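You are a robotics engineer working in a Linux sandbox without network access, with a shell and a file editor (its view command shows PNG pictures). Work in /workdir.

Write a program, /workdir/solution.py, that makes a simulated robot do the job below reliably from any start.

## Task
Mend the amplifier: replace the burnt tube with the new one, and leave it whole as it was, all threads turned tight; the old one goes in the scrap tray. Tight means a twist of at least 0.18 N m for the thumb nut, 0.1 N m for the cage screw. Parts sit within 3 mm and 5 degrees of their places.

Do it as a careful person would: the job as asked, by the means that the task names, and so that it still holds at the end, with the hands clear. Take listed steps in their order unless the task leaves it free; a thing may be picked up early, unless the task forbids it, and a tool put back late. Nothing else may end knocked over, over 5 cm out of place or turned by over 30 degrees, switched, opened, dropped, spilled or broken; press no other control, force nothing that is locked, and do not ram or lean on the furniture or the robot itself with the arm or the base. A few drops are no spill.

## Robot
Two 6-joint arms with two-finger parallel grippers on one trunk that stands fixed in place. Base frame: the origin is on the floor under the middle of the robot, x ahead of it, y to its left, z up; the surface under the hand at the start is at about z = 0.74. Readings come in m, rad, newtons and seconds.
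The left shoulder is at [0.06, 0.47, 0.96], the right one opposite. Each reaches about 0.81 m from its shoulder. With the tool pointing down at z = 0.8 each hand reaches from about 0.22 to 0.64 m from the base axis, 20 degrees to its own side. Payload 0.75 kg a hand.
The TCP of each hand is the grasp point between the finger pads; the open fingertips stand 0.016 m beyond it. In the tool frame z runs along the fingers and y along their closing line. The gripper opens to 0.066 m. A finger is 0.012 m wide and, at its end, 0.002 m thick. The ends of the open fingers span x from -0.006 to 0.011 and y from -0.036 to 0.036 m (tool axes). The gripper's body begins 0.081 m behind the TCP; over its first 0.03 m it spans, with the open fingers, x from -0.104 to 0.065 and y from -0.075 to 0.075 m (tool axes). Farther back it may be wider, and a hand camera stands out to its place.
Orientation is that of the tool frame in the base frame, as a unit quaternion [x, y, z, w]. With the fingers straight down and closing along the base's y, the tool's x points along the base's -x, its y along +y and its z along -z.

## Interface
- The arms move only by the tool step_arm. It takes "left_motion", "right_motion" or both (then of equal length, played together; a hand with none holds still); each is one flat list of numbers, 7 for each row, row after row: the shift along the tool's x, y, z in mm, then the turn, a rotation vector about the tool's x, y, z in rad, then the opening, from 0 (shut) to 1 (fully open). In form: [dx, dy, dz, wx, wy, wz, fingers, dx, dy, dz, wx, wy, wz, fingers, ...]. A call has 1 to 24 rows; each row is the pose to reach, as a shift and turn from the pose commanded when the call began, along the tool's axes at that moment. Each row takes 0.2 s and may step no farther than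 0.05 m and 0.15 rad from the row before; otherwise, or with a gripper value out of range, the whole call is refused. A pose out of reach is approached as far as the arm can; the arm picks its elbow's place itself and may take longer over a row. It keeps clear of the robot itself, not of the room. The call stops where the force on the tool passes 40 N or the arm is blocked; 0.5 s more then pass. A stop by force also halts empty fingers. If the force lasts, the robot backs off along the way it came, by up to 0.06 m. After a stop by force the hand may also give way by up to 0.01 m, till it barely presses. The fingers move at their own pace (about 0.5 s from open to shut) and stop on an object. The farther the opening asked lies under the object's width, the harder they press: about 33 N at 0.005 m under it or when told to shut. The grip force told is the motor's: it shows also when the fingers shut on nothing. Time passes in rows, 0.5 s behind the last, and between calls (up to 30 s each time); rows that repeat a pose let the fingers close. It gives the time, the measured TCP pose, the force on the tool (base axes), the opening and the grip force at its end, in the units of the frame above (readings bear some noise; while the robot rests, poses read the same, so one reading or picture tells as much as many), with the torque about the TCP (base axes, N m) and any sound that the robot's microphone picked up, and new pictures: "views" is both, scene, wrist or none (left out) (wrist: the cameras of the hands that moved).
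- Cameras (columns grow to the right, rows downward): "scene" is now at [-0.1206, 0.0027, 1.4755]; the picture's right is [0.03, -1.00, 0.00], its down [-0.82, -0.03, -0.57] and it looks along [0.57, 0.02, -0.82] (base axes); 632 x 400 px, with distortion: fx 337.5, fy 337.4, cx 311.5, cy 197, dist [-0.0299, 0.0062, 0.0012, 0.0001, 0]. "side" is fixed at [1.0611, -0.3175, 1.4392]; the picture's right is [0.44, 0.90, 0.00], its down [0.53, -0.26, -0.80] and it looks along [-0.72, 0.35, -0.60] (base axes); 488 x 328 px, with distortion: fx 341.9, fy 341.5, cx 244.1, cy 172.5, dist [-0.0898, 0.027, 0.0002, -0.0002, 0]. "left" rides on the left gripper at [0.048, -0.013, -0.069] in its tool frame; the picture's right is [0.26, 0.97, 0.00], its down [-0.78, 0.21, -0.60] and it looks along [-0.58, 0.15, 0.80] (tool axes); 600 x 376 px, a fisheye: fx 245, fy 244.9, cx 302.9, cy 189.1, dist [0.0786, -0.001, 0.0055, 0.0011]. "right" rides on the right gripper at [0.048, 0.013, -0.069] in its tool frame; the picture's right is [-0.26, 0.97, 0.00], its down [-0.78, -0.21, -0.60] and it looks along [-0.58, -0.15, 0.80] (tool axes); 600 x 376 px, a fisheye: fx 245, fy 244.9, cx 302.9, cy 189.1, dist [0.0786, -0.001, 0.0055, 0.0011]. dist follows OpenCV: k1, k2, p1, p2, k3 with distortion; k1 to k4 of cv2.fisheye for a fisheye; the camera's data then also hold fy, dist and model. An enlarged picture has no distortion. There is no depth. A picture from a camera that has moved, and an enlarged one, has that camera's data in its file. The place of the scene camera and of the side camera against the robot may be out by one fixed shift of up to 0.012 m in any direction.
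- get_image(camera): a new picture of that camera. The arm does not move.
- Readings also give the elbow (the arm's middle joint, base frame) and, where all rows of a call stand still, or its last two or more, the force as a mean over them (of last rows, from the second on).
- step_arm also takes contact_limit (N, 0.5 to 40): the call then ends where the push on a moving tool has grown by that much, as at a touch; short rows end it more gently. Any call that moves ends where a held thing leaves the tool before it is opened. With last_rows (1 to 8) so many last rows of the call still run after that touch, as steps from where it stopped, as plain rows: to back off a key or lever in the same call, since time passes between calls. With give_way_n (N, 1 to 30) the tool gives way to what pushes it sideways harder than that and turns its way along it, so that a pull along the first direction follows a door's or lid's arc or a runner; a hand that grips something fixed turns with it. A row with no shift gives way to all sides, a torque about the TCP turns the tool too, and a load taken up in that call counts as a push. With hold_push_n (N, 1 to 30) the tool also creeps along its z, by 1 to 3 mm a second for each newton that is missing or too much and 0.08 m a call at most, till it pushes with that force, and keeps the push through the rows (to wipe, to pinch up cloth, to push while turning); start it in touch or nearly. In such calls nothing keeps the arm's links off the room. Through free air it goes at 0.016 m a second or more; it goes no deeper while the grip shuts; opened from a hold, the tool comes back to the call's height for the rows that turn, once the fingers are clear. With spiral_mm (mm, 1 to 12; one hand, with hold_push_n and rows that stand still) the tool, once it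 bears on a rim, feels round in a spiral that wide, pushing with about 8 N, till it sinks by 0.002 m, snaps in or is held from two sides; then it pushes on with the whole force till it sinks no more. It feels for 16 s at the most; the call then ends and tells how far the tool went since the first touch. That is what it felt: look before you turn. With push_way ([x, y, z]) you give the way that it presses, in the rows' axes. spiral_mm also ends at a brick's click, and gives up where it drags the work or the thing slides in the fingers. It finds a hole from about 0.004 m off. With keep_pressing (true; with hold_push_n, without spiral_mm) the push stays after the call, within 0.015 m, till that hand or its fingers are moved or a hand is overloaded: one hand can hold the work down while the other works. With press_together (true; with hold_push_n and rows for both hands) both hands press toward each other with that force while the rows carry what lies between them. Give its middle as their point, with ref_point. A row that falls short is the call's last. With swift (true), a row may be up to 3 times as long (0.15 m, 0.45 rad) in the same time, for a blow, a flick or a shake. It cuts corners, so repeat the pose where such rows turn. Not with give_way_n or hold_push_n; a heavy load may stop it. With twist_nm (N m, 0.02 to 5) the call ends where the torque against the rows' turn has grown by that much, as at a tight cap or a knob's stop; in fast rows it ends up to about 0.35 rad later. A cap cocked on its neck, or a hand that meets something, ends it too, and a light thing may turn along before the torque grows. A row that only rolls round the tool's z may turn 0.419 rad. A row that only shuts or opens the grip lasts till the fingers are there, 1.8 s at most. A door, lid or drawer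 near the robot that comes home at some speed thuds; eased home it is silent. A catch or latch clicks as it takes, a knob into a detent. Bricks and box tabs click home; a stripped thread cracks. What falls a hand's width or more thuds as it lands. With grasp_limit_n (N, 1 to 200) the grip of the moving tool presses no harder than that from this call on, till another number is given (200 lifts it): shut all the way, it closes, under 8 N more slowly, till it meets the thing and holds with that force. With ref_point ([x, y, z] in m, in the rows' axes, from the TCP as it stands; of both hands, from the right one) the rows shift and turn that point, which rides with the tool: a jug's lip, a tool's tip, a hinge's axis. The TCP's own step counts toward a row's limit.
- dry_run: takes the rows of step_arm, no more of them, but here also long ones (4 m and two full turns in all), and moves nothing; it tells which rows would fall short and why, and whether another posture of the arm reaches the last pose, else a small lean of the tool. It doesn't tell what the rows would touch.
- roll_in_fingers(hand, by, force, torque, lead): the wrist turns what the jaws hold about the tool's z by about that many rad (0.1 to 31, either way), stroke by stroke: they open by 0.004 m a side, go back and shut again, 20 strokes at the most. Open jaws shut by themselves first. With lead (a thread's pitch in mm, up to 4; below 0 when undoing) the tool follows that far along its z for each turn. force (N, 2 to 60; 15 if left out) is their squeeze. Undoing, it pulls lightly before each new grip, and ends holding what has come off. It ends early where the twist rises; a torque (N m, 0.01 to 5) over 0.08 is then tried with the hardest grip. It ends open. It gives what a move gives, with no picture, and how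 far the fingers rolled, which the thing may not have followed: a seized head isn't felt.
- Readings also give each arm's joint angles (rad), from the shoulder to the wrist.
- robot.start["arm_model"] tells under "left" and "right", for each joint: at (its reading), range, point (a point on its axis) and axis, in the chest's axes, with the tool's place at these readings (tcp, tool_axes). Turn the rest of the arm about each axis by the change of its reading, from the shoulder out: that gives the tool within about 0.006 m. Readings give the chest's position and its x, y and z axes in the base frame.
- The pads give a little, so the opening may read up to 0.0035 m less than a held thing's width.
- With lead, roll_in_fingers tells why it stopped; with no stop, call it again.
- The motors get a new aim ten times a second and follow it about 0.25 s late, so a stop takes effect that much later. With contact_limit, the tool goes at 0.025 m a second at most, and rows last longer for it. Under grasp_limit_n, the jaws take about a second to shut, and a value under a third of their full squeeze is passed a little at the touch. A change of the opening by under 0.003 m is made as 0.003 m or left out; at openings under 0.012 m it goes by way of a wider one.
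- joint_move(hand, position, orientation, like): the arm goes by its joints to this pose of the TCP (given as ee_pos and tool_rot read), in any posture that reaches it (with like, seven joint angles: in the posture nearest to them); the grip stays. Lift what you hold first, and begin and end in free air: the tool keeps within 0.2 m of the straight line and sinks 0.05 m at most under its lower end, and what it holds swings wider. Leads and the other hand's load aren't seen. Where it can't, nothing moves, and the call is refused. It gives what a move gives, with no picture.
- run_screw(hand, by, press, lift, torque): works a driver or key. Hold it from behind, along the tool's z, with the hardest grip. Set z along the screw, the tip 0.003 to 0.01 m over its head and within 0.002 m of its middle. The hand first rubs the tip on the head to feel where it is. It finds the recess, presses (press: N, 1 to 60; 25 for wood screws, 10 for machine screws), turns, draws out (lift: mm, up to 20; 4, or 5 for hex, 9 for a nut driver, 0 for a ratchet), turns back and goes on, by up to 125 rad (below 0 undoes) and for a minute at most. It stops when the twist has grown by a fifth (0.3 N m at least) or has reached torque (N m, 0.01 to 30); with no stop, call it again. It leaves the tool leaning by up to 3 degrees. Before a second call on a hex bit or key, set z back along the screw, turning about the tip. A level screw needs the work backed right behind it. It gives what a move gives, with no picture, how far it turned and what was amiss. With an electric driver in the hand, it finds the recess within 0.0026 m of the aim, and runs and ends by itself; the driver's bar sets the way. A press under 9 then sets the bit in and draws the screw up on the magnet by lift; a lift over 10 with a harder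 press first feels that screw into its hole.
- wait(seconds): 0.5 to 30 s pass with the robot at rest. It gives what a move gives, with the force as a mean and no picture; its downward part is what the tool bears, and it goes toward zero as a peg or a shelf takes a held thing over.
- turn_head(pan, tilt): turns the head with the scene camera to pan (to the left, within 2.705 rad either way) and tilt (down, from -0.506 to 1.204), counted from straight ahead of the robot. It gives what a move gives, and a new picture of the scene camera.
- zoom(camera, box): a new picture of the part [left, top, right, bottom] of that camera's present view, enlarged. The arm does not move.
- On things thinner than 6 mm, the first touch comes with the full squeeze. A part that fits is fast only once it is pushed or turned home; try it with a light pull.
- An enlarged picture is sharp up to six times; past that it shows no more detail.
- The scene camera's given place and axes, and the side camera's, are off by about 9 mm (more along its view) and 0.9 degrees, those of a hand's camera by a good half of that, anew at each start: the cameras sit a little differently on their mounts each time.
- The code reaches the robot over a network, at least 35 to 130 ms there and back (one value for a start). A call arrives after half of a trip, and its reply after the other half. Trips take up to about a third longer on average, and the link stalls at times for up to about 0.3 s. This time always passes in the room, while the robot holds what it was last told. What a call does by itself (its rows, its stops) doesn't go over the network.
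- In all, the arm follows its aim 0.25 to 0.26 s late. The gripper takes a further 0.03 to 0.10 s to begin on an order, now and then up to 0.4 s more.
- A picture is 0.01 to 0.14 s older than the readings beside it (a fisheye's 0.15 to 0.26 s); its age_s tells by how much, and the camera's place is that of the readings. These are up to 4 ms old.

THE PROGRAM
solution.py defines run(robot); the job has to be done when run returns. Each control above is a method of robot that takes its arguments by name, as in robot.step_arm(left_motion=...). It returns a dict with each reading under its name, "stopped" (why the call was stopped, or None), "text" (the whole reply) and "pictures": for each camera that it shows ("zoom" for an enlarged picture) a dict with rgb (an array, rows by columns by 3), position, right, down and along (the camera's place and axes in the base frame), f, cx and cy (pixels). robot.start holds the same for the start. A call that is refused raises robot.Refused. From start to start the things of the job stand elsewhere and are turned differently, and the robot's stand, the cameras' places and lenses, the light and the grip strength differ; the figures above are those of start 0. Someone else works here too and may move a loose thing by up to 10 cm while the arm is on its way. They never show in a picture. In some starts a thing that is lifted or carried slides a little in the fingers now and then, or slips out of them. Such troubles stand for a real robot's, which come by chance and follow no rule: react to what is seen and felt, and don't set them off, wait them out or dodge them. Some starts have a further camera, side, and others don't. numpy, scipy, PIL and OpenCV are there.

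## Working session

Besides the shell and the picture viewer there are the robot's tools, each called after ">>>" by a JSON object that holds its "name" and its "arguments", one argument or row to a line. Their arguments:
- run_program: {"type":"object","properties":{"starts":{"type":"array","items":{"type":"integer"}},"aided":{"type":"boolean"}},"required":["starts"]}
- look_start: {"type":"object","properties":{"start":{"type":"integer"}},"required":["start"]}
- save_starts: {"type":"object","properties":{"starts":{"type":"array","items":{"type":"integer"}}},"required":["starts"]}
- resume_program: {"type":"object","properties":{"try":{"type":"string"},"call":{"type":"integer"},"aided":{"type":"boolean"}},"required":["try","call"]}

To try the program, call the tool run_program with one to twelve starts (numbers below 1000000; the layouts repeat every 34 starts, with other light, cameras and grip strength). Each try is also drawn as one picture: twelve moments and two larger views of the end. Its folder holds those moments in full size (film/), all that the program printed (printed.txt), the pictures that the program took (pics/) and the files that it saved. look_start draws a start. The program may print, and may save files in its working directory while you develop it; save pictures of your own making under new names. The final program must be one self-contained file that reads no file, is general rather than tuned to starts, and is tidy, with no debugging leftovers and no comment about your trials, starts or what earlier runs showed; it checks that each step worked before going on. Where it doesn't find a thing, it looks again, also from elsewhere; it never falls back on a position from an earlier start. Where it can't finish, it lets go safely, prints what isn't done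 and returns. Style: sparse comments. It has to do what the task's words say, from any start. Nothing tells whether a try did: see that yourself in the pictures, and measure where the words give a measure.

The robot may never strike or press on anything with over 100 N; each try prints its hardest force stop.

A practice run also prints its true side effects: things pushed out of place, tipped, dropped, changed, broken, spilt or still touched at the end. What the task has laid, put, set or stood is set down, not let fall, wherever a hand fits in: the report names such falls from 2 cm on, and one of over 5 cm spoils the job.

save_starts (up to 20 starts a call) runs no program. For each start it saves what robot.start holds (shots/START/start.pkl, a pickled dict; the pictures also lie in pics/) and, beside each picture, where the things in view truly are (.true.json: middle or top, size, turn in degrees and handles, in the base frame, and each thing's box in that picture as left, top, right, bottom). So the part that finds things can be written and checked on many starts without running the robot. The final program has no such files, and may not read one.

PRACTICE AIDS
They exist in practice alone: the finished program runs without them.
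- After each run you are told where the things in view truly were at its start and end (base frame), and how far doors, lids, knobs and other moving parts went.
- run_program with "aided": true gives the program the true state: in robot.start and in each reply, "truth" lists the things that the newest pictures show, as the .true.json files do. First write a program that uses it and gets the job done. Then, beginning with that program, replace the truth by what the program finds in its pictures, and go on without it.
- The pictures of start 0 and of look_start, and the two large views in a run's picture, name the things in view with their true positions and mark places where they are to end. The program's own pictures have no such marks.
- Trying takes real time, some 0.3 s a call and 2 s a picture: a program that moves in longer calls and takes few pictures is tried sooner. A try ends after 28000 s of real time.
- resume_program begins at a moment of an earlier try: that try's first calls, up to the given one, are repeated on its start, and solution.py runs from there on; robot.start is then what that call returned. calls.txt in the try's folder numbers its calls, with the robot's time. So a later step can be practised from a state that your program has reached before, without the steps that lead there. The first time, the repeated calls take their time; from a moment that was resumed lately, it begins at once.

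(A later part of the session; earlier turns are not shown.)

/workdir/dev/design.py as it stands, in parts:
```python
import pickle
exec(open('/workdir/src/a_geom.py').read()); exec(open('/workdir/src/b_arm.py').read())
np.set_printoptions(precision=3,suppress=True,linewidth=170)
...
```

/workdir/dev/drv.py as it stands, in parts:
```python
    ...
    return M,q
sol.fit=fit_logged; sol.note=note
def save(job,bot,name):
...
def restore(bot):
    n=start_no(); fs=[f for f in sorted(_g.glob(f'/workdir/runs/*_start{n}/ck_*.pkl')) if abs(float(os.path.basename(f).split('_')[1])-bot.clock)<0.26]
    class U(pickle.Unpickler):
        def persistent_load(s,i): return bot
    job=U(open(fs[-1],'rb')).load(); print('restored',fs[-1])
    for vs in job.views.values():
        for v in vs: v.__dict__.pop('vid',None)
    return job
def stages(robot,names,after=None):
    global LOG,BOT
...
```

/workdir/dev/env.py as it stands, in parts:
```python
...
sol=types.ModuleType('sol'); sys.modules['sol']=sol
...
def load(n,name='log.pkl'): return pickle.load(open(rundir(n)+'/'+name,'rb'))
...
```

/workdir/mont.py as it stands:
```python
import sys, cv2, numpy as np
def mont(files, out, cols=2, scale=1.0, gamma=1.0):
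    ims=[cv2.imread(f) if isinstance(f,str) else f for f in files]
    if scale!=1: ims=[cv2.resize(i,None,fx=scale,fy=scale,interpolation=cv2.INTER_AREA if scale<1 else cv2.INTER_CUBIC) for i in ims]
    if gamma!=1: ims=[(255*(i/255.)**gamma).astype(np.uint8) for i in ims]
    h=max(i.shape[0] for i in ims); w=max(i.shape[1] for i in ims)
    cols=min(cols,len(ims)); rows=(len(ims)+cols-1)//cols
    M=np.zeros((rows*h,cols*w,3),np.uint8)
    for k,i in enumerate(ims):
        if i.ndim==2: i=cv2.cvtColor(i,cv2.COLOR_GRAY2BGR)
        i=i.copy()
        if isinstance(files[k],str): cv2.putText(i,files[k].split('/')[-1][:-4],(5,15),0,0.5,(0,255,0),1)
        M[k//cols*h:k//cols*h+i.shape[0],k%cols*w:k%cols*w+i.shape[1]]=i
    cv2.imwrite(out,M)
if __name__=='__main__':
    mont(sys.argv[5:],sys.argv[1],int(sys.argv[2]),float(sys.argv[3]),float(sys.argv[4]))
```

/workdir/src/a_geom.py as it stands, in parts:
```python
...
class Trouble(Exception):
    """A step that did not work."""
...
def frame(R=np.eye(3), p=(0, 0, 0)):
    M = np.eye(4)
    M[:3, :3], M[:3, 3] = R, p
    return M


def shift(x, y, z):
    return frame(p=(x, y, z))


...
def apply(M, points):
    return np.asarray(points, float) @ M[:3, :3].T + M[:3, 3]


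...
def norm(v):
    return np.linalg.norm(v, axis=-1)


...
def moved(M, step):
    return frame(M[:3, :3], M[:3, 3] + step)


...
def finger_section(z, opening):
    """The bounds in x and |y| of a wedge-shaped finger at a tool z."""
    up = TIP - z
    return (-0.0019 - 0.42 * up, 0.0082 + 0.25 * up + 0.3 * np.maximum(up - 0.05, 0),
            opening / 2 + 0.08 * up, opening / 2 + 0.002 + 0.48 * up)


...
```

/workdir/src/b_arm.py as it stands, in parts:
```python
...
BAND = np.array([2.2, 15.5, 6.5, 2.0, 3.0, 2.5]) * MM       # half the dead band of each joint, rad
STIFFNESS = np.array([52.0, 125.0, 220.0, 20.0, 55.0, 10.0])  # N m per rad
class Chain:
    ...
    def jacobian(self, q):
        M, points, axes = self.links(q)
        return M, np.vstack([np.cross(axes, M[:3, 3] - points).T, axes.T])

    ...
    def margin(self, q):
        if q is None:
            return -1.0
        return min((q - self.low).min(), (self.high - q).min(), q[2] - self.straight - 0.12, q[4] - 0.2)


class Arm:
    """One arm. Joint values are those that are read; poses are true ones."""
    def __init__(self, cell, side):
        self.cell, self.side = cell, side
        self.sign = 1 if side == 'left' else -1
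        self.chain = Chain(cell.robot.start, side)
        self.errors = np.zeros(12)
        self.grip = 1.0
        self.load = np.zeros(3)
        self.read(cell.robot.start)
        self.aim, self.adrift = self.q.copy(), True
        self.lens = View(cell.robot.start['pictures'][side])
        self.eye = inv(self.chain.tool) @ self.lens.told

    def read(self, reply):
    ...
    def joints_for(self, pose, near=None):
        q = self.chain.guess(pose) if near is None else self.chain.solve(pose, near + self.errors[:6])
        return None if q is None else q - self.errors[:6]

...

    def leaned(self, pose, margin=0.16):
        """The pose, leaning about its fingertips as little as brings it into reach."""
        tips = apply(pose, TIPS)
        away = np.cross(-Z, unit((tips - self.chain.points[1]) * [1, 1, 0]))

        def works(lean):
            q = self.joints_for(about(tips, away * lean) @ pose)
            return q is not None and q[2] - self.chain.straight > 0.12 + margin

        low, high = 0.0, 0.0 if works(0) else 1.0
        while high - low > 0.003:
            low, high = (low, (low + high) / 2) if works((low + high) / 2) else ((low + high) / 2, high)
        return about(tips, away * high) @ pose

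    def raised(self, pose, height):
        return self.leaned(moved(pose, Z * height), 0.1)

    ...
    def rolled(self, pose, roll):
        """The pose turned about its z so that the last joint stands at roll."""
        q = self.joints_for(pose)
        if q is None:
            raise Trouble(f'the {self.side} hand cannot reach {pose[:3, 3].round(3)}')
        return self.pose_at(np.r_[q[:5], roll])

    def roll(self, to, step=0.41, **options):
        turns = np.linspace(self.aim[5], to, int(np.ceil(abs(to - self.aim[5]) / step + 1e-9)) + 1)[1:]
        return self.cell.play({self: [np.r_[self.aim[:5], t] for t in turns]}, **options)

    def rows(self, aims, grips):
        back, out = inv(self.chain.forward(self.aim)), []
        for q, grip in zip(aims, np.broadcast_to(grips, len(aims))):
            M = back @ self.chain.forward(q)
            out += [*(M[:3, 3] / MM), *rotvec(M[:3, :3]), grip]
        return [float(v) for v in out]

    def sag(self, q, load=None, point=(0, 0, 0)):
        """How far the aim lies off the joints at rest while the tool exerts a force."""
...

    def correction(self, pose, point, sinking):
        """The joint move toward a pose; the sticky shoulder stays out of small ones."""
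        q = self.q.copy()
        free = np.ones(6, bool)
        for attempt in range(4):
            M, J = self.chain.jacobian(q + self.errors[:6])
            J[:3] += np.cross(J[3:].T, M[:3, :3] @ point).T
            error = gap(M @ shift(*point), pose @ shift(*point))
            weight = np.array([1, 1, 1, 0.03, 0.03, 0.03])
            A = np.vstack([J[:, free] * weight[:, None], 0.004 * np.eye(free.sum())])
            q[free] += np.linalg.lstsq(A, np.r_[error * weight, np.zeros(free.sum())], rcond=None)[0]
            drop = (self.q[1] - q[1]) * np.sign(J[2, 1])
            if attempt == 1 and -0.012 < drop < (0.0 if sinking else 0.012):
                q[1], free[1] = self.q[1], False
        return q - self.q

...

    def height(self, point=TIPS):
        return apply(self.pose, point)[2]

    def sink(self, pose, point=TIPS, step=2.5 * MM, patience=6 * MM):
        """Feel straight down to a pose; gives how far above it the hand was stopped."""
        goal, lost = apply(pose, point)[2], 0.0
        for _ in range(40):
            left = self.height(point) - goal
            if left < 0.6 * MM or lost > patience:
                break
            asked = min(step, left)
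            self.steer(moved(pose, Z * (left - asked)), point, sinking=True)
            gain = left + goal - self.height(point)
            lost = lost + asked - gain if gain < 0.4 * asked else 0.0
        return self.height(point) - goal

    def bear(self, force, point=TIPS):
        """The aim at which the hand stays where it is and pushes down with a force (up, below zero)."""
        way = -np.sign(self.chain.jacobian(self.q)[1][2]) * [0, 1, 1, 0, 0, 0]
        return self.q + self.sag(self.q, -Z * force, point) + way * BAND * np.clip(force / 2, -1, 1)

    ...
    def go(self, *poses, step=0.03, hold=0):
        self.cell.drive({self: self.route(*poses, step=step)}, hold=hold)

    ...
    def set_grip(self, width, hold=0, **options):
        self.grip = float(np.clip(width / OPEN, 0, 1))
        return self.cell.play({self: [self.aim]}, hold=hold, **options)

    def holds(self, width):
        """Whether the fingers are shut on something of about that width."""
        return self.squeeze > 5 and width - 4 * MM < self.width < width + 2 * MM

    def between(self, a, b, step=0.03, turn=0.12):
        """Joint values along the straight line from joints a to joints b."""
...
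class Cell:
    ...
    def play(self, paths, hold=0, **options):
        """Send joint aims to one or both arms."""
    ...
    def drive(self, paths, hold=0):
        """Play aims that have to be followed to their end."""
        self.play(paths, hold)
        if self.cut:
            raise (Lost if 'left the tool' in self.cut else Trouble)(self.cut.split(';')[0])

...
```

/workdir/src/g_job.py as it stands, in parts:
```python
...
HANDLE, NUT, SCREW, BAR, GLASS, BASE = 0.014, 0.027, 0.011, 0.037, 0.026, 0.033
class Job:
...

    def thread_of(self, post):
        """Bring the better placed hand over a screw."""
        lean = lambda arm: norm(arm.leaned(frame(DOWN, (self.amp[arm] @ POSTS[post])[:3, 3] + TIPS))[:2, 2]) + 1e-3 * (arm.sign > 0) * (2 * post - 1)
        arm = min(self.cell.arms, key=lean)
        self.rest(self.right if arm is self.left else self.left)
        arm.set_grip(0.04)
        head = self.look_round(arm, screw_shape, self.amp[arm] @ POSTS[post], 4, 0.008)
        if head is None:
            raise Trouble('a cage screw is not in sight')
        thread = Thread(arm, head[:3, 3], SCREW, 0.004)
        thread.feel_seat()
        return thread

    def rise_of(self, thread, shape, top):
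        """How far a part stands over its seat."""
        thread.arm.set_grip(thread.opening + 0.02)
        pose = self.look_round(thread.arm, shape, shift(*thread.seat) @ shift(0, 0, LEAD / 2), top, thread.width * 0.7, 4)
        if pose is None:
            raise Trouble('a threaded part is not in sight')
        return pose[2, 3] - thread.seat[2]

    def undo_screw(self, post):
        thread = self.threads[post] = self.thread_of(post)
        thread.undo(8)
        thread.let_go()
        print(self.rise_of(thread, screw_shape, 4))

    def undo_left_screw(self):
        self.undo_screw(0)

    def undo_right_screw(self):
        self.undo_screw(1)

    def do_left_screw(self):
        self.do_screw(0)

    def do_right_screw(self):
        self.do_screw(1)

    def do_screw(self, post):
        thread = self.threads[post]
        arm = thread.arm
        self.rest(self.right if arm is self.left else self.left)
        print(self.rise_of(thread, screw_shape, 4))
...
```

```bash
cd /workdir; cat > dev/pr.py <<'E'
exec(open('/workdir/dev/env.py').read())
D=pickle.load(open(sys.argv[1],'rb'))
np.set_printoptions(precision=1,suppress=True,linewidth=200,formatter={'float':lambda v:f'{v:5.1f}'})
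b={}
for d in D:
    p=d['tag'][0]; b.setdefault(p,d['aim'])
    print(d['tag'][2:].ljust(5),'%.1f'%d['t'],((d['aim']-b[p])[[0,1,2]]*1000),((d['q']+d['sag']-d['aim'])[[0,1,2,4]]*1000),d['F'][[0,2]])
E
python dev/pr.py runs/027_start68/probe.pkl
```

```text
A     87.0 [  0.0   0.0   0.0] [ -1.4  21.6  10.9  -3.4] [  2.2  -5.9]
B     87.8 [  0.0  60.0   0.0] [ -1.2 -26.0  12.3  -7.6] [ -9.7  -4.6]
A     88.6 [  0.0   0.0   0.0] [ -0.2  33.9 -15.7   7.6] [  5.7  -4.1]
B     89.3 [  0.0  60.0   0.0] [ -0.9 -12.8 -16.8   7.9] [ -5.4  -0.9]
A     90.1 [  0.0   0.0   0.0] [ -1.2  32.8 -16.4   8.6] [  9.3  -1.2]
B     91.0 [  0.0  60.0   0.0] [ -0.7 -23.9   2.3  -0.8] [  2.8   6.1]
A     91.7 [  0.0   0.0   0.0] [  0.2  24.7   2.0   4.1] [  2.2  -6.8]
B     92.5 [  0.0  60.0   0.0] [ -0.2 -31.0  10.9  -6.9] [  2.6   5.0]
A     93.3 [  0.0   0.0   0.0] [ -0.1  19.8  10.8  -3.0] [ 13.3   4.3]
B     94.1 [  0.0  60.0   0.0] [ -0.5 -36.2  22.9 -11.9] [  2.5   6.0]
jA    94.9 [  0.0   0.0   0.0] [ -0.0  18.8  11.1  -5.3] [ 14.1   3.4]
jB    95.7 [  0.0  60.0   0.0] [ -0.2 -25.6   7.6  -2.7] [ -6.5  -0.4]
jA    96.6 [  0.0   0.0   0.0] [  0.1  35.7 -18.2  12.1] [  0.2  -7.3]
jB    97.4 [  0.0  60.0   0.0] [  0.2 -24.9   5.8  -5.6] [ -4.6   1.3]
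jA    98.2 [  0.0   0.0   0.0] [  0.2  27.6  -6.9   5.6] [ 13.1   3.5]
jB    99.1 [  0.0  60.0   0.0] [  0.2 -24.1   0.1  -1.1] [  1.9   5.9]
roll  99.8 [  0.0  60.0   0.0] [ -0.1 -12.0 -10.6   5.5] [  0.5   3.0]
roll  100.7 [  0.0  60.0   0.0] [  0.1  -4.2 -23.1  14.2] [ -6.5  -0.2]
roll  101.5 [  0.0  60.0   0.0] [ -0.2  -4.1  -2.0  -0.7] [  8.7   5.7]
roll  102.2 [  0.0  60.0   0.0] [ -0.1  -4.4  -5.4   6.1] [-12.4  -8.4]
roll  103.0 [  0.0  60.0   0.0] [ -0.2  -4.2 -22.7  15.0] [ -9.4  -2.5]
roll  103.8 [  0.0  60.0   0.0] [ -0.1  -4.4   9.4  -5.8] [ -3.0  -2.9]
roll  104.6 [  0.0  60.0   0.0] [ -0.4  -4.3  18.3 -10.9] [ -1.5  -3.1]
roll  105.3 [  0.0  60.0   0.0] [ -0.3  -4.2  -3.0   2.5] [  1.9   1.8]
0.02  106.1 [ -0.0  60.0   0.0] [ -0.3  -4.1  -3.1   2.4] [  3.9   3.6]
0.02  106.9 [  0.0  60.0   0.0] [ -0.3  -4.0  -3.2   2.2] [  5.1   2.6]
0.02  107.6 [ -0.0  60.0   0.0] [ -0.1  -4.5  -1.8   1.2] [  3.7   2.6]
0.02  108.5 [  0.0  60.0   0.0] [ -0.1  -4.5  -1.8   1.2] [  4.0   2.6]
0.02  109.3 [ -0.0  60.0   0.0] [ -0.1  -4.4  -1.8   1.1] [  3.7   3.0]
0.02  110.1 [  0.0  60.0   0.0] [ -0.0  -4.3  -1.9   1.0] [  2.8   1.8]
0.02  110.9 [ -0.0  60.0   0.0] [  0.1  -4.4  -1.8   1.1] [  3.4   1.0]
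0.1   111.6 [ -0.2  60.0   0.0] [  0.3  -4.4  -1.8   1.1] [  3.3   1.6]
0.1   112.4 [ -0.0  60.0   0.0] [  0.1  -4.2  -1.7   1.0] [  2.6   1.4]
0.1   113.2 [ -0.2  60.0   0.0] [  0.4  -4.2  -1.9   0.9] [  2.5   1.1]
0.1   114.0 [ -0.0  60.0   0.0] [  0.4  -4.1  -1.9   1.3] [  2.7   1.4]
0.1   114.7 [ -0.2  60.0   0.0] [  0.7  -4.2  -1.8   1.4] [  1.9   1.7]
0.1   115.5 [ -0.0  60.0   0.0] [  0.8  -4.2  -1.8   1.1] [  2.6   2.7]
0.1   116.3 [ -0.2  60.0   0.0] [  1.0  -4.2  -1.8   1.1] [  2.5   1.0]
0.3   117.1 [ -0.8  60.0   0.0] [  1.3  -5.3 -13.4   9.7] [ -9.5  -4.9]
0.3   117.9 [ -0.2  60.0   0.0] [  0.6  -4.7 -14.1   9.8] [ -2.2  -0.5]
0.3   118.7 [ -0.8  60.0   0.0] [  1.0  -4.6 -14.1   9.6] [ -1.6   0.6]
0.3   119.4 [ -0.2  60.0   0.0] [  0.4  -4.3  -5.0   5.0] [  8.7   6.4]
0.3   120.2 [ -0.8  60.0   0.0] [  0.9  -4.6  -3.6   4.2] [  8.5   5.8]
0.3   121.0 [ -0.2  60.0   0.0] [  0.3  -4.5  -3.4   4.3] [  7.7   5.9]
0.3   121.8 [ -0.8  60.0   0.0] [  0.9  -4.4  -3.3   4.3] [  6.9   5.6]
0.6   122.5 [ -1.8  60.0   0.0] [  1.9  -4.4  -3.3   4.3] [ -8.9  -5.6]
0.6   123.3 [ -0.8  60.0   0.0] [  0.7  -4.4  -3.5   4.2] [ -7.3  -4.5]
0.6   124.0 [ -1.8  60.0   0.0] [  1.6  -4.7  -3.4   4.4] [  2.8   2.3]
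0.6   124.8 [ -0.8  60.0   0.0] [  0.5  -4.6  -3.5   4.3] [ -9.9  -5.9]
0.6   125.6 [ -1.8  60.0   0.0] [  1.5  -4.6  -3.5   4.3] [ -0.2   0.6]
0.6   126.4 [ -0.8  60.0   0.0] [  0.5  -4.1  -4.8   5.0] [-10.6  -7.5]
0.6   127.1 [ -1.8  60.0   0.0] [  1.3  -4.0  -5.0   4.3] [ -3.2  -1.1]
1.2   127.9 [ -4.0  60.0   0.0] [  2.3  -4.2  -9.3   6.0] [-13.3  -9.0]
1.2   128.7 [ -1.8  60.0   0.0] [  0.1  -3.9 -10.0   6.3] [  0.5   1.9]
1.2   129.4 [ -4.0  60.0   0.0] [  2.0  -3.8 -10.0   6.3] [  0.6   1.8]
1.2   130.2 [ -1.8  60.0   0.0] [  0.5  -4.3 -15.4  10.5] [-14.5  -7.6]
1.2   131.0 [ -4.0  60.0   0.0] [  2.6  -4.2 -16.1  10.9] [ -5.0  -0.7]
1.2   131.8 [ -1.8  60.0   0.0] [ -0.2  -3.3 -13.5   9.5] [  7.1   6.5]
1.2   132.5 [ -4.0  60.0   0.0] [  1.9  -3.2 -13.4   9.4] [ -1.1   0.9]
cl    133.3 [ -4.0  64.0   0.0] [  2.2  -7.2   0.4  -0.6] [  9.6   6.6]
cl    134.1 [ -4.0  68.0   0.0] [  1.7 -12.0  17.9 -13.1] [ 10.6   5.4]
cl    134.8 [ -4.0  72.0   0.0] [  1.8 -12.7  -6.8   4.7] [ -0.8   3.3]
cl    135.6 [ -4.0  76.0   0.0] [  1.9 -16.7  12.6  -7.3] [  6.3   5.4]
cl    136.4 [ -4.0  80.0   0.0] [  1.1 -19.0   3.9  -1.9] [-16.5  -7.8]
cl    137.2 [ -4.0  84.0   0.0] [  0.8 -22.5   6.6  -7.0] [  4.0   5.7]
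hold  138.5 [ -4.0  80.0   0.0] [  0.6 -18.5   7.0  -4.6] [-12.9  -6.7]
hold  139.9 [ -4.0  76.0   0.0] [  0.5  -5.5 -20.4  12.2] [-15.9  -7.6]
hold  141.3 [ -4.0  72.0   0.0] [  0.9  -1.7 -23.0  16.2] [-14.4  -7.8]
hold  142.6 [ -4.0  68.0   0.0] [  0.6   2.8   1.9  -1.5] [ 13.0   5.9]
hold  144.0 [ -4.0  64.0   0.0] [  0.9   6.6  -2.7   4.3] [ -7.7  -7.1]
hold  145.4 [ -4.0  60.0   0.0] [  0.9   9.7  11.4  -7.0] [ 17.9   6.5]
```

```bash
cd /workdir; mkdir -p old; cp -r src old/src_v1; python - <<'E'
import re
s=open('src/b_arm.py').read()
a=s.index("    def correction(self"); b=s.index("    def height(self")
s=s[:a]+'''    def aim_for(self, pose):
        q = self.joints_for(moved(pose, self.bias))
        if self.chain.margin(q) < 0:
            raise Trouble(f'the {self.side} hand cannot reach {pose[:3, 3].round(3)}')
        return q + self.sag(q) + self.lead

    def place(self, pose, point=TIPS, back=Z * 0.014):
        """Come to a pose from a little way back, each joint from a fixed side, and learn from the miss."""
        self.lead = np.zeros(6)
        run = self.aim_for(self.leaned(moved(pose, back), 0.1)) - self.aim_for(pose)
        J = self.chain.jacobian(self.q)[1]
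        run[[0, 3]] += np.where(np.abs(run[[0, 3]]) < 0.004, [0.005, -0.005 * np.sign(J[:3, 0] @ J[:3, 3])], 0)
        self.lead = np.clip(-4 * run, -BAND, BAND)
        goal = self.aim_for(pose)
        start = goal + run - 2 * self.lead
        path = self.between(self.aim, np.r_[start[:5], self.aim[5]])
        path += [path[-1]] + self.rolling(path[-1], start[5])
        self.cell.drive({self: path + self.between(start, goal, 0.011)}, hold=1)
        miss = apply(pose, point) - apply(self.pose, point)
        self.bias = np.clip(self.bias + miss * np.interp(np.abs(miss), [0.5 * MM, 2 * MM], [0.4, 0.9]), -0.015, 0.015)
        return miss

    def hover(self, pose, point=TIPS, within=0.9 * MM, back=Z * 0.014):
        for _ in range(7):
            if norm(self.place(pose, point, back) * [1, 1, 0.6]) < within:
                return

    def lower(self, pose, point=TIPS, step=3 * MM):
        """Go on from a hover; tells how far short of the pose the hand has stayed."""
        self.cell.drive({self: self.between(self.aim, self.aim_for(pose), step)}, hold=1)
        return norm(apply(pose, point) - apply(self.pose, point))

'''+s[b:]
a=s.index("    def sink(self"); b=s.index("    def bear(self")
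s=s[:a]+s[b:]
a=s.index("    def roll(self"); b=s.index("    def rows(self")
s=s[:a]+'''    def rolling(self, aim, to, step=0.41):
        return [np.r_[aim[:5], t] for t in np.linspace(aim[5], to, int(abs(to - aim[5]) / step) + 2)[1:]]

    def roll(self, to, step=0.41, **options):
        return self.cell.play({self: self.rolling(self.aim, to, step)}, **options)

'''+s[b:]
s=s.replace("def leaned(self, pose, margin=0.16)","def leaned(self, pose, margin=0.27)")
s=s.replace("        self.load = np.zeros(3)\n","        self.load, self.bias, self.lead = np.zeros(3), np.zeros(3), np.zeros(6)\n")
open('src/b_arm.py','w').write(s)
E
cat > src/f_thread.py <<'E'


# ---------------------------------------------------------------- threads

TURNS = 6
PITCH = 1 * MM
STROKE = 2.9


class Thread:
    """A screw or nut that one hand turns with its fingers; the seat is the middle of its underside when tight."""

    def __init__(self, arm, seat, width, height):
        self.arm, self.seat, self.width, self.height = arm, seat.copy(), width, height
        self.opening = width + 0.008
        self.upright = arm.leaned(frame(DOWN, seat + Z * 0.004 + TIPS))[:3, :3]
        self.slope = norm(self.upright[:2, 2])
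        self.rise = 0.0

    def pose(self, roll, tips, forward=0.6 * MM):
        """The hand about the part, with its fingertips at a height over the seat."""
        pivot = min(self.rise + self.height / 2, tips + 8 * MM)
        axis = frame(self.upright, self.seat + Z * pivot) @ shift(0, 0, pivot - tips - TIP)
        return self.arm.rolled(axis, roll) @ shift(-forward, 0, 0)

    def lowest(self, pose):
        corners = [(x, s * (self.opening / 2 + 0.002), TIP) for x in finger_section(TIP, 0)[:2] for s in (1, -1)]
        return apply(pose, corners)[:, 2].min()

    def level_roll(self, wanted):
        """A roll near the wanted one; a leaning hand grips with both fingers at one height."""
        if self.slope < 0.06:
            return wanted
        rolls = np.arange(-STROKE, STROKE + 0.05, 0.1)
        return min(rolls, key=lambda r: abs(self.pose(r, 0)[2, 1]) + 0.03 * abs(r - wanted))

    def feel_seat(self):
        arm, roll = self.arm, self.level_roll(self.arm.q[5])
        arm.set_grip(self.opening)
        arm.hover(self.pose(roll, 8 * MM + self.rise))
        if arm.lower(self.pose(roll, -6 * MM)) < 2 * MM:
            raise Trouble('nothing is under the fingers')
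        self.seat[2] = self.lowest(arm.pose)

    def take(self, roll, clear=0.0, forward=0.6 * MM):
        """Let go, turn the open hand to a roll and grip again, so far clear of the seat."""
        arm, roll = self.arm, self.level_roll(roll)
        spare = 0.3 * (self.rise + self.height - 4 * MM)
        low = max(clear + 0.3 * MM + spare, self.slope * (0.003 + spare))
        for attempt in range(14):
            if arm.grip == 0:
                arm.set_grip(self.opening)
            miss = arm.place(self.pose(roll, low, forward))
            slack = attempt * 0.06 * MM
            if clear and self.lowest(arm.pose) - self.seat[2] < 0.2 * MM and miss[2] > 0.5 * MM:
                arm.bias[2] += 0.4 * MM
            if norm(miss[:2]) < 1.3 * MM + slack and -0.8 * MM - spare - slack < miss[2] < (0.5 * MM + spare + slack if clear else 1):
                arm.set_grip(0)
                if arm.holds(self.width):
                    return
        raise Trouble('the fingers do not get hold of a threaded part')

    def turn(self, way, **options):
        """One stroke, tightening if way is 1; tells the turns made."""
        arm, spin = self.arm, way * self.arm.chain.spin
        self.take(-spin * STROKE, PITCH * (way > 0))
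        begin = arm.q[5]
        arm.roll(spin * STROKE, **options)
        turns = abs(arm.q[5] - begin) / (2 * np.pi) * (1 if arm.holds(self.width) else 0.25)
        self.rise = float(np.clip(self.rise - way * turns * PITCH, 0, TURNS * PITCH))
        return turns

    def let_go(self, height=0.03):
        self.arm.set_grip(self.opening)
        self.arm.go(self.arm.raised(self.arm.pose, height), step=0.012)

    def undo(self, turns):
        for _ in range(30):
            turns -= self.turn(-1)
            if turns <= 0:
                return
        raise Trouble('a thread does not come undone')

    def twist(self, angle):
        """Grip anew, turn a little and tell the torque, by how far the last joint is left behind."""
        arm, way = self.arm, self.arm.chain.spin
        self.take(float(np.clip(arm.q[5], -1.5, 1.5)), 0.0, 2 * MM)
        arm.roll(arm.aim[5] + way * angle, step=0.15, hold=1)
        return (way * (arm.aim[5] - arm.q[5]) - BAND[5]) * STIFFNESS[5] * arm.holds(self.width)

    def do_up(self, torque):
        """Turn the part down till it is tight."""
        for _ in range(24):
            self.turn(1, twist_nm=0.75 * torque)
            if self.arm.cell.cut and self.rise < 2 * MM and any(self.twist(0.45) > torque for _ in range(3)):
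                return
        raise Trouble('a thread does not come tight')
E
python - <<'E'
s=open('/workdir/src/g_job.py').read()
a=s.index("    def rise_of(self")
s=s[:a]+'''    def undo_screw(self, post):
        thread = self.threads[post] = self.thread_of(post)
        thread.undo(TURNS + 0.8)
        thread.let_go()

    def undo_left_screw(self):
        self.undo_screw(0)

    def undo_right_screw(self):
        self.undo_screw(1)

    def do_left_screw(self):
        self.do_screw(0)

    def do_right_screw(self):
        self.do_screw(1)

    def do_screw(self, post):
        thread = self.threads[post] = self.thread_of(post, TURNS * PITCH)
        thread.do_up(0.125)
        thread.let_go()
'''
s=s.replace("def thread_of(self, post):","def thread_of(self, post, rise=0.0):").replace("self.amp[arm] @ POSTS[post], 4, 0.008)","self.amp[arm] @ POSTS[post] @ shift(0, 0, rise), 4, 0.008)")
s=s.replace("thread = Thread(arm, head[:3, 3], SCREW, 0.004)","thread = Thread(arm, head[:3, 3] - Z * rise, SCREW, 0.004)\n        thread.rise = rise")
open('/workdir/src/g_job.py','w').write(s)
s=open('/workdir/dev/drv.py').read()
s=s.replace("    return job\ndef stages","    for a in job.cell.arms:\n        if not hasattr(a,'bias'): a.bias=np.zeros(3); a.lead=np.zeros(6)\n    return job\ndef stages")
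s=s.replace("sol.fit=fit_logged;","""_place=sol.Arm.place
def place_logged(self,*a,**k):
    m=_place(self,*a,**k); LOG.write(f'#   miss {(m*1000).round(1)} bias {(self.bias*1000).round(1)}\\n'); return m
sol.Arm.place=place_logged
sol.fit=fit_logged;""")
open('/workdir/dev/drv.py','w').write(s)
E
cat > solution.py <<'E'
exec(open('/workdir/dev/drv.py').read())
def run(robot): stages(robot,['calibrate','find_amp','undo_right_screw','do_right_screw'])
E
grep -n "joints_for\|def leaned" src/b_arm.py | head -20
```

```text
113:    def joints_for(self, pose, near=None):
118:        return self.chain.margin(self.joints_for(pose)) > margin
120:    def leaned(self, pose, margin=0.27):
126:            q = self.joints_for(about(tips, away * lean) @ pose)
143:        q = self.joints_for(pose)
181:        q = self.joints_for(moved(pose, self.bias))
226:            q = self.joints_for(pose)
```

>>> {"name": "run_program", "arguments": {
  "starts": [68,83,72]
}}

```text
start 68: the program ran to its end; ended at 277 s after 143 calls; force stops 0; side effects: none; picture: runs/028_start68/film.png
truly, at the start (base frame, m): tube retainer bar middle [0.409, 0.134, 0.879], turned -90.0 degrees; tube cage middle [0.409, 0.11, 0.873], turned -90.0 degrees; rectifier tube middle [0.409, 0.044, 0.838], turned -90.0 degrees; tube middle [0.409, 0.098, 0.842], turned -90.0 degrees; tube middle [0.317, -0.064, 0.755], turned 11.0 degrees; thumb nut middle [0.409, 0.134, 0.893], turned -90.0 degrees; cage screw middle [0.409, 0.218, 0.916], turned -90.0 degrees; cage screw middle [0.409, 0.002, 0.916], turned -90.0 degrees; burnt tube middle [0.409, 0.17, 0.842], turned -90.0 degrees; scrap top [0.47, -0.274, 0.744], turned -108.0 degrees; tube power amplifier middle [0.445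, 0.11, 0.829], turned -90.0 degrees; cross screwdriver middle [0.497, -0.129, 0.755], turned -6.0 degrees; scrap tray middle [0.47, -0.274, 0.756], turned -108.0 degrees; leaflet middle [0.702, 0.244, 0.873], turned -76.0 degrees
truly, at the end (base frame, m): tube retainer bar middle [0.409, 0.134, 0.879], turned -90.0 degrees; tube cage middle [0.409, 0.11, 0.873], turned -90.0 degrees; rectifier tube middle [0.409, 0.044, 0.838], turned -90.0 degrees; tube middle [0.409, 0.098, 0.842], turned -90.0 degrees; tube middle [0.317, -0.064, 0.755], turned 11.0 degrees; thumb nut middle [0.409, 0.134, 0.893], turned -90.0 degrees; cage screw middle [0.409, 0.218, 0.916], turned -90.0 degrees; cage screw middle [0.409, 0.002, 0.916], turned 37.0 degrees; burnt tube middle [0.409, 0.17, 0.842], turned -90.0 degrees; scrap top [0.47, -0.274, 0.744], turned -108.0 degrees; tube power amplifier middle [0.445, 0.11, 0.829], turned -90.0 degrees; cross screwdriver middle [0.497, -0.129, 0.755], turned -6.0 degrees; scrap tray middle [0.47, -0.274, 0.756], turned -108.0 degrees; leaflet middle [0.702, 0.244, 0.873], turned -76.0 degrees; medium diffuser block middle [0.58, -0.535, 0.778], turned 95.0 degrees
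calibrate ok t=75 n=47 real=84
find_amp ok t=78 n=48 real=87
undo_right_screw ok t=182 n=96 real=220
do_right_screw ok t=277 n=143 real=348

start 83: the program ran to its end; ended at 281 s after 157 calls; force stops 0; side effects: pa screw1 is still touched; picture: runs/028_start83/film.png
truly, at the start (base frame, m): tube retainer bar middle [0.459, 0.134, 0.879], turned -90.0 degrees; tube cage middle [0.459, 0.11, 0.873], turned -90.0 degrees; rectifier tube middle [0.459, 0.044, 0.838], turned -90.0 degrees; tube middle [0.459, 0.098, 0.842], turned -90.0 degrees; tube middle [0.34, -0.2, 0.789], turned -90.0 degrees; thumb nut middle [0.459, 0.134, 0.893], turned -90.0 degrees; cage screw middle [0.459, 0.218, 0.916], turned -90.0 degrees; burnt tube middle [0.459, 0.17, 0.842], turned -90.0 degrees; scrap top [0.525, -0.256, 0.744], turned -147.0 degrees; tube power amplifier middle [0.495, 0.11, 0.829], turned -90.0 degrees; cross screwdriver middle [0.516, -0.078, 0.755], turned -6.0 degrees
truly, at the end (base frame, m): tube retainer bar middle [0.459, 0.134, 0.879], turned -90.0 degrees; tube cage middle [0.459, 0.11, 0.873], turned -90.0 degrees; rectifier tube middle [0.459, 0.044, 0.838], turned -90.0 degrees; tube middle [0.459, 0.098, 0.842], turned -90.0 degrees; tube middle [0.34, -0.2, 0.789], turned -90.0 degrees; thumb nut middle [0.459, 0.134, 0.893], turned -90.0 degrees; cage screw middle [0.458, 0.218, 0.916], turned -90.0 degrees; cage screw middle [0.453, 0.006, 0.924], turned -122.0 degrees; burnt tube middle [0.458, 0.17, 0.842], turned -90.0 degrees; scrap top [0.525, -0.256, 0.744], turned -147.0 degrees; tube power amplifier middle [0.495, 0.11, 0.829], turned -90.0 degrees; cross screwdriver middle [0.516, -0.078,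 0.755], turned -6.0 degrees; leaflet middle [0.753, 0.018, 0.873], turned -96.0 degrees; scrap tray middle [0.525, -0.256, 0.756], turned -147.0 degrees
calibrate ok t=79 n=47 real=92
find_amp ok t=81 n=48 real=94
FAILED Trouble('the fingers do not get hold of a threaded part') t=281 n=157 ['undo_right_screw:107', 'undo_screw:100', 'undo:79', 'turn:66', 'take:61']

start 72: the program ran to its end; ended at 351 s after 175 calls; force stops 0; side effects: none; picture: runs/028_start72/film.png
truly, at the start (base frame, m): tube retainer bar middle [0.336, 0.172, 0.879], turned -45.0 degrees; tube cage middle [0.353, 0.155, 0.873], turned -45.0 degrees; rectifier tube middle [0.4, 0.108, 0.838], turned -45.0 degrees; tube middle [0.361, 0.146, 0.842], turned -45.0 degrees; tube middle [0.339, 0.005, 0.755], turned 88.0 degrees; thumb nut middle [0.336, 0.172, 0.893], turned -45.0 degrees; cage screw middle [0.276, 0.231, 0.916], turned -45.0 degrees; cage screw middle [0.429, 0.078, 0.916], turned -45.0 degrees; burnt tube middle [0.31, 0.197, 0.842], turned -45.0 degrees; scrap top [0.609, -0.059, 0.744], turned -55.0 degrees; tube power amplifier middle [0.378, 0.18, 0.829], turned -45.0 degrees; leaflet middle [0.655, 0.282, 0.873], turned -35.0 degrees; cross screwdriver middle [0.525, 0.034, 0.755], turned 48.0 degrees; scrap tray middle [0.609, -0.059, 0.756], turned -55.0 degrees
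truly, at the end (base frame, m): tube retainer bar middle [0.336, 0.172, 0.879], turned -45.0 degrees; tube cage middle [0.353, 0.155, 0.873], turned -45.0 degrees; rectifier tube middle [0.399, 0.108, 0.838], turned -45.0 degrees; tube middle [0.361, 0.146, 0.842], turned -45.0 degrees; tube middle [0.339, 0.005, 0.755], turned 88.0 degrees; thumb nut middle [0.336, 0.172, 0.893], turned -45.0 degrees; cage screw middle [0.276, 0.231, 0.916], turned -45.0 degrees; cage screw middle [0.429, 0.078, 0.916], turned 52.0 degrees; burnt tube middle [0.31, 0.197, 0.842], turned -45.0 degrees; scrap top [0.609, -0.059, 0.744], turned -55.0 degrees; tube power amplifier middle [0.378, 0.18, 0.829], turned -45.0 degrees; cross screwdriver middle [0.525, 0.034, 0.755], turned 48.0 degrees; scrap tray middle [0.609, -0.059, 0.756], turned -55.0 degrees; leaflet middle [0.655, 0.282, 0.873], turned -35.0 degrees
calibrate ok t=77 n=47 real=94
find_amp ok t=79 n=48 real=96
undo_right_screw ok t=204 n=104 real=255
do_right_screw ok t=351 n=175 real=428
```

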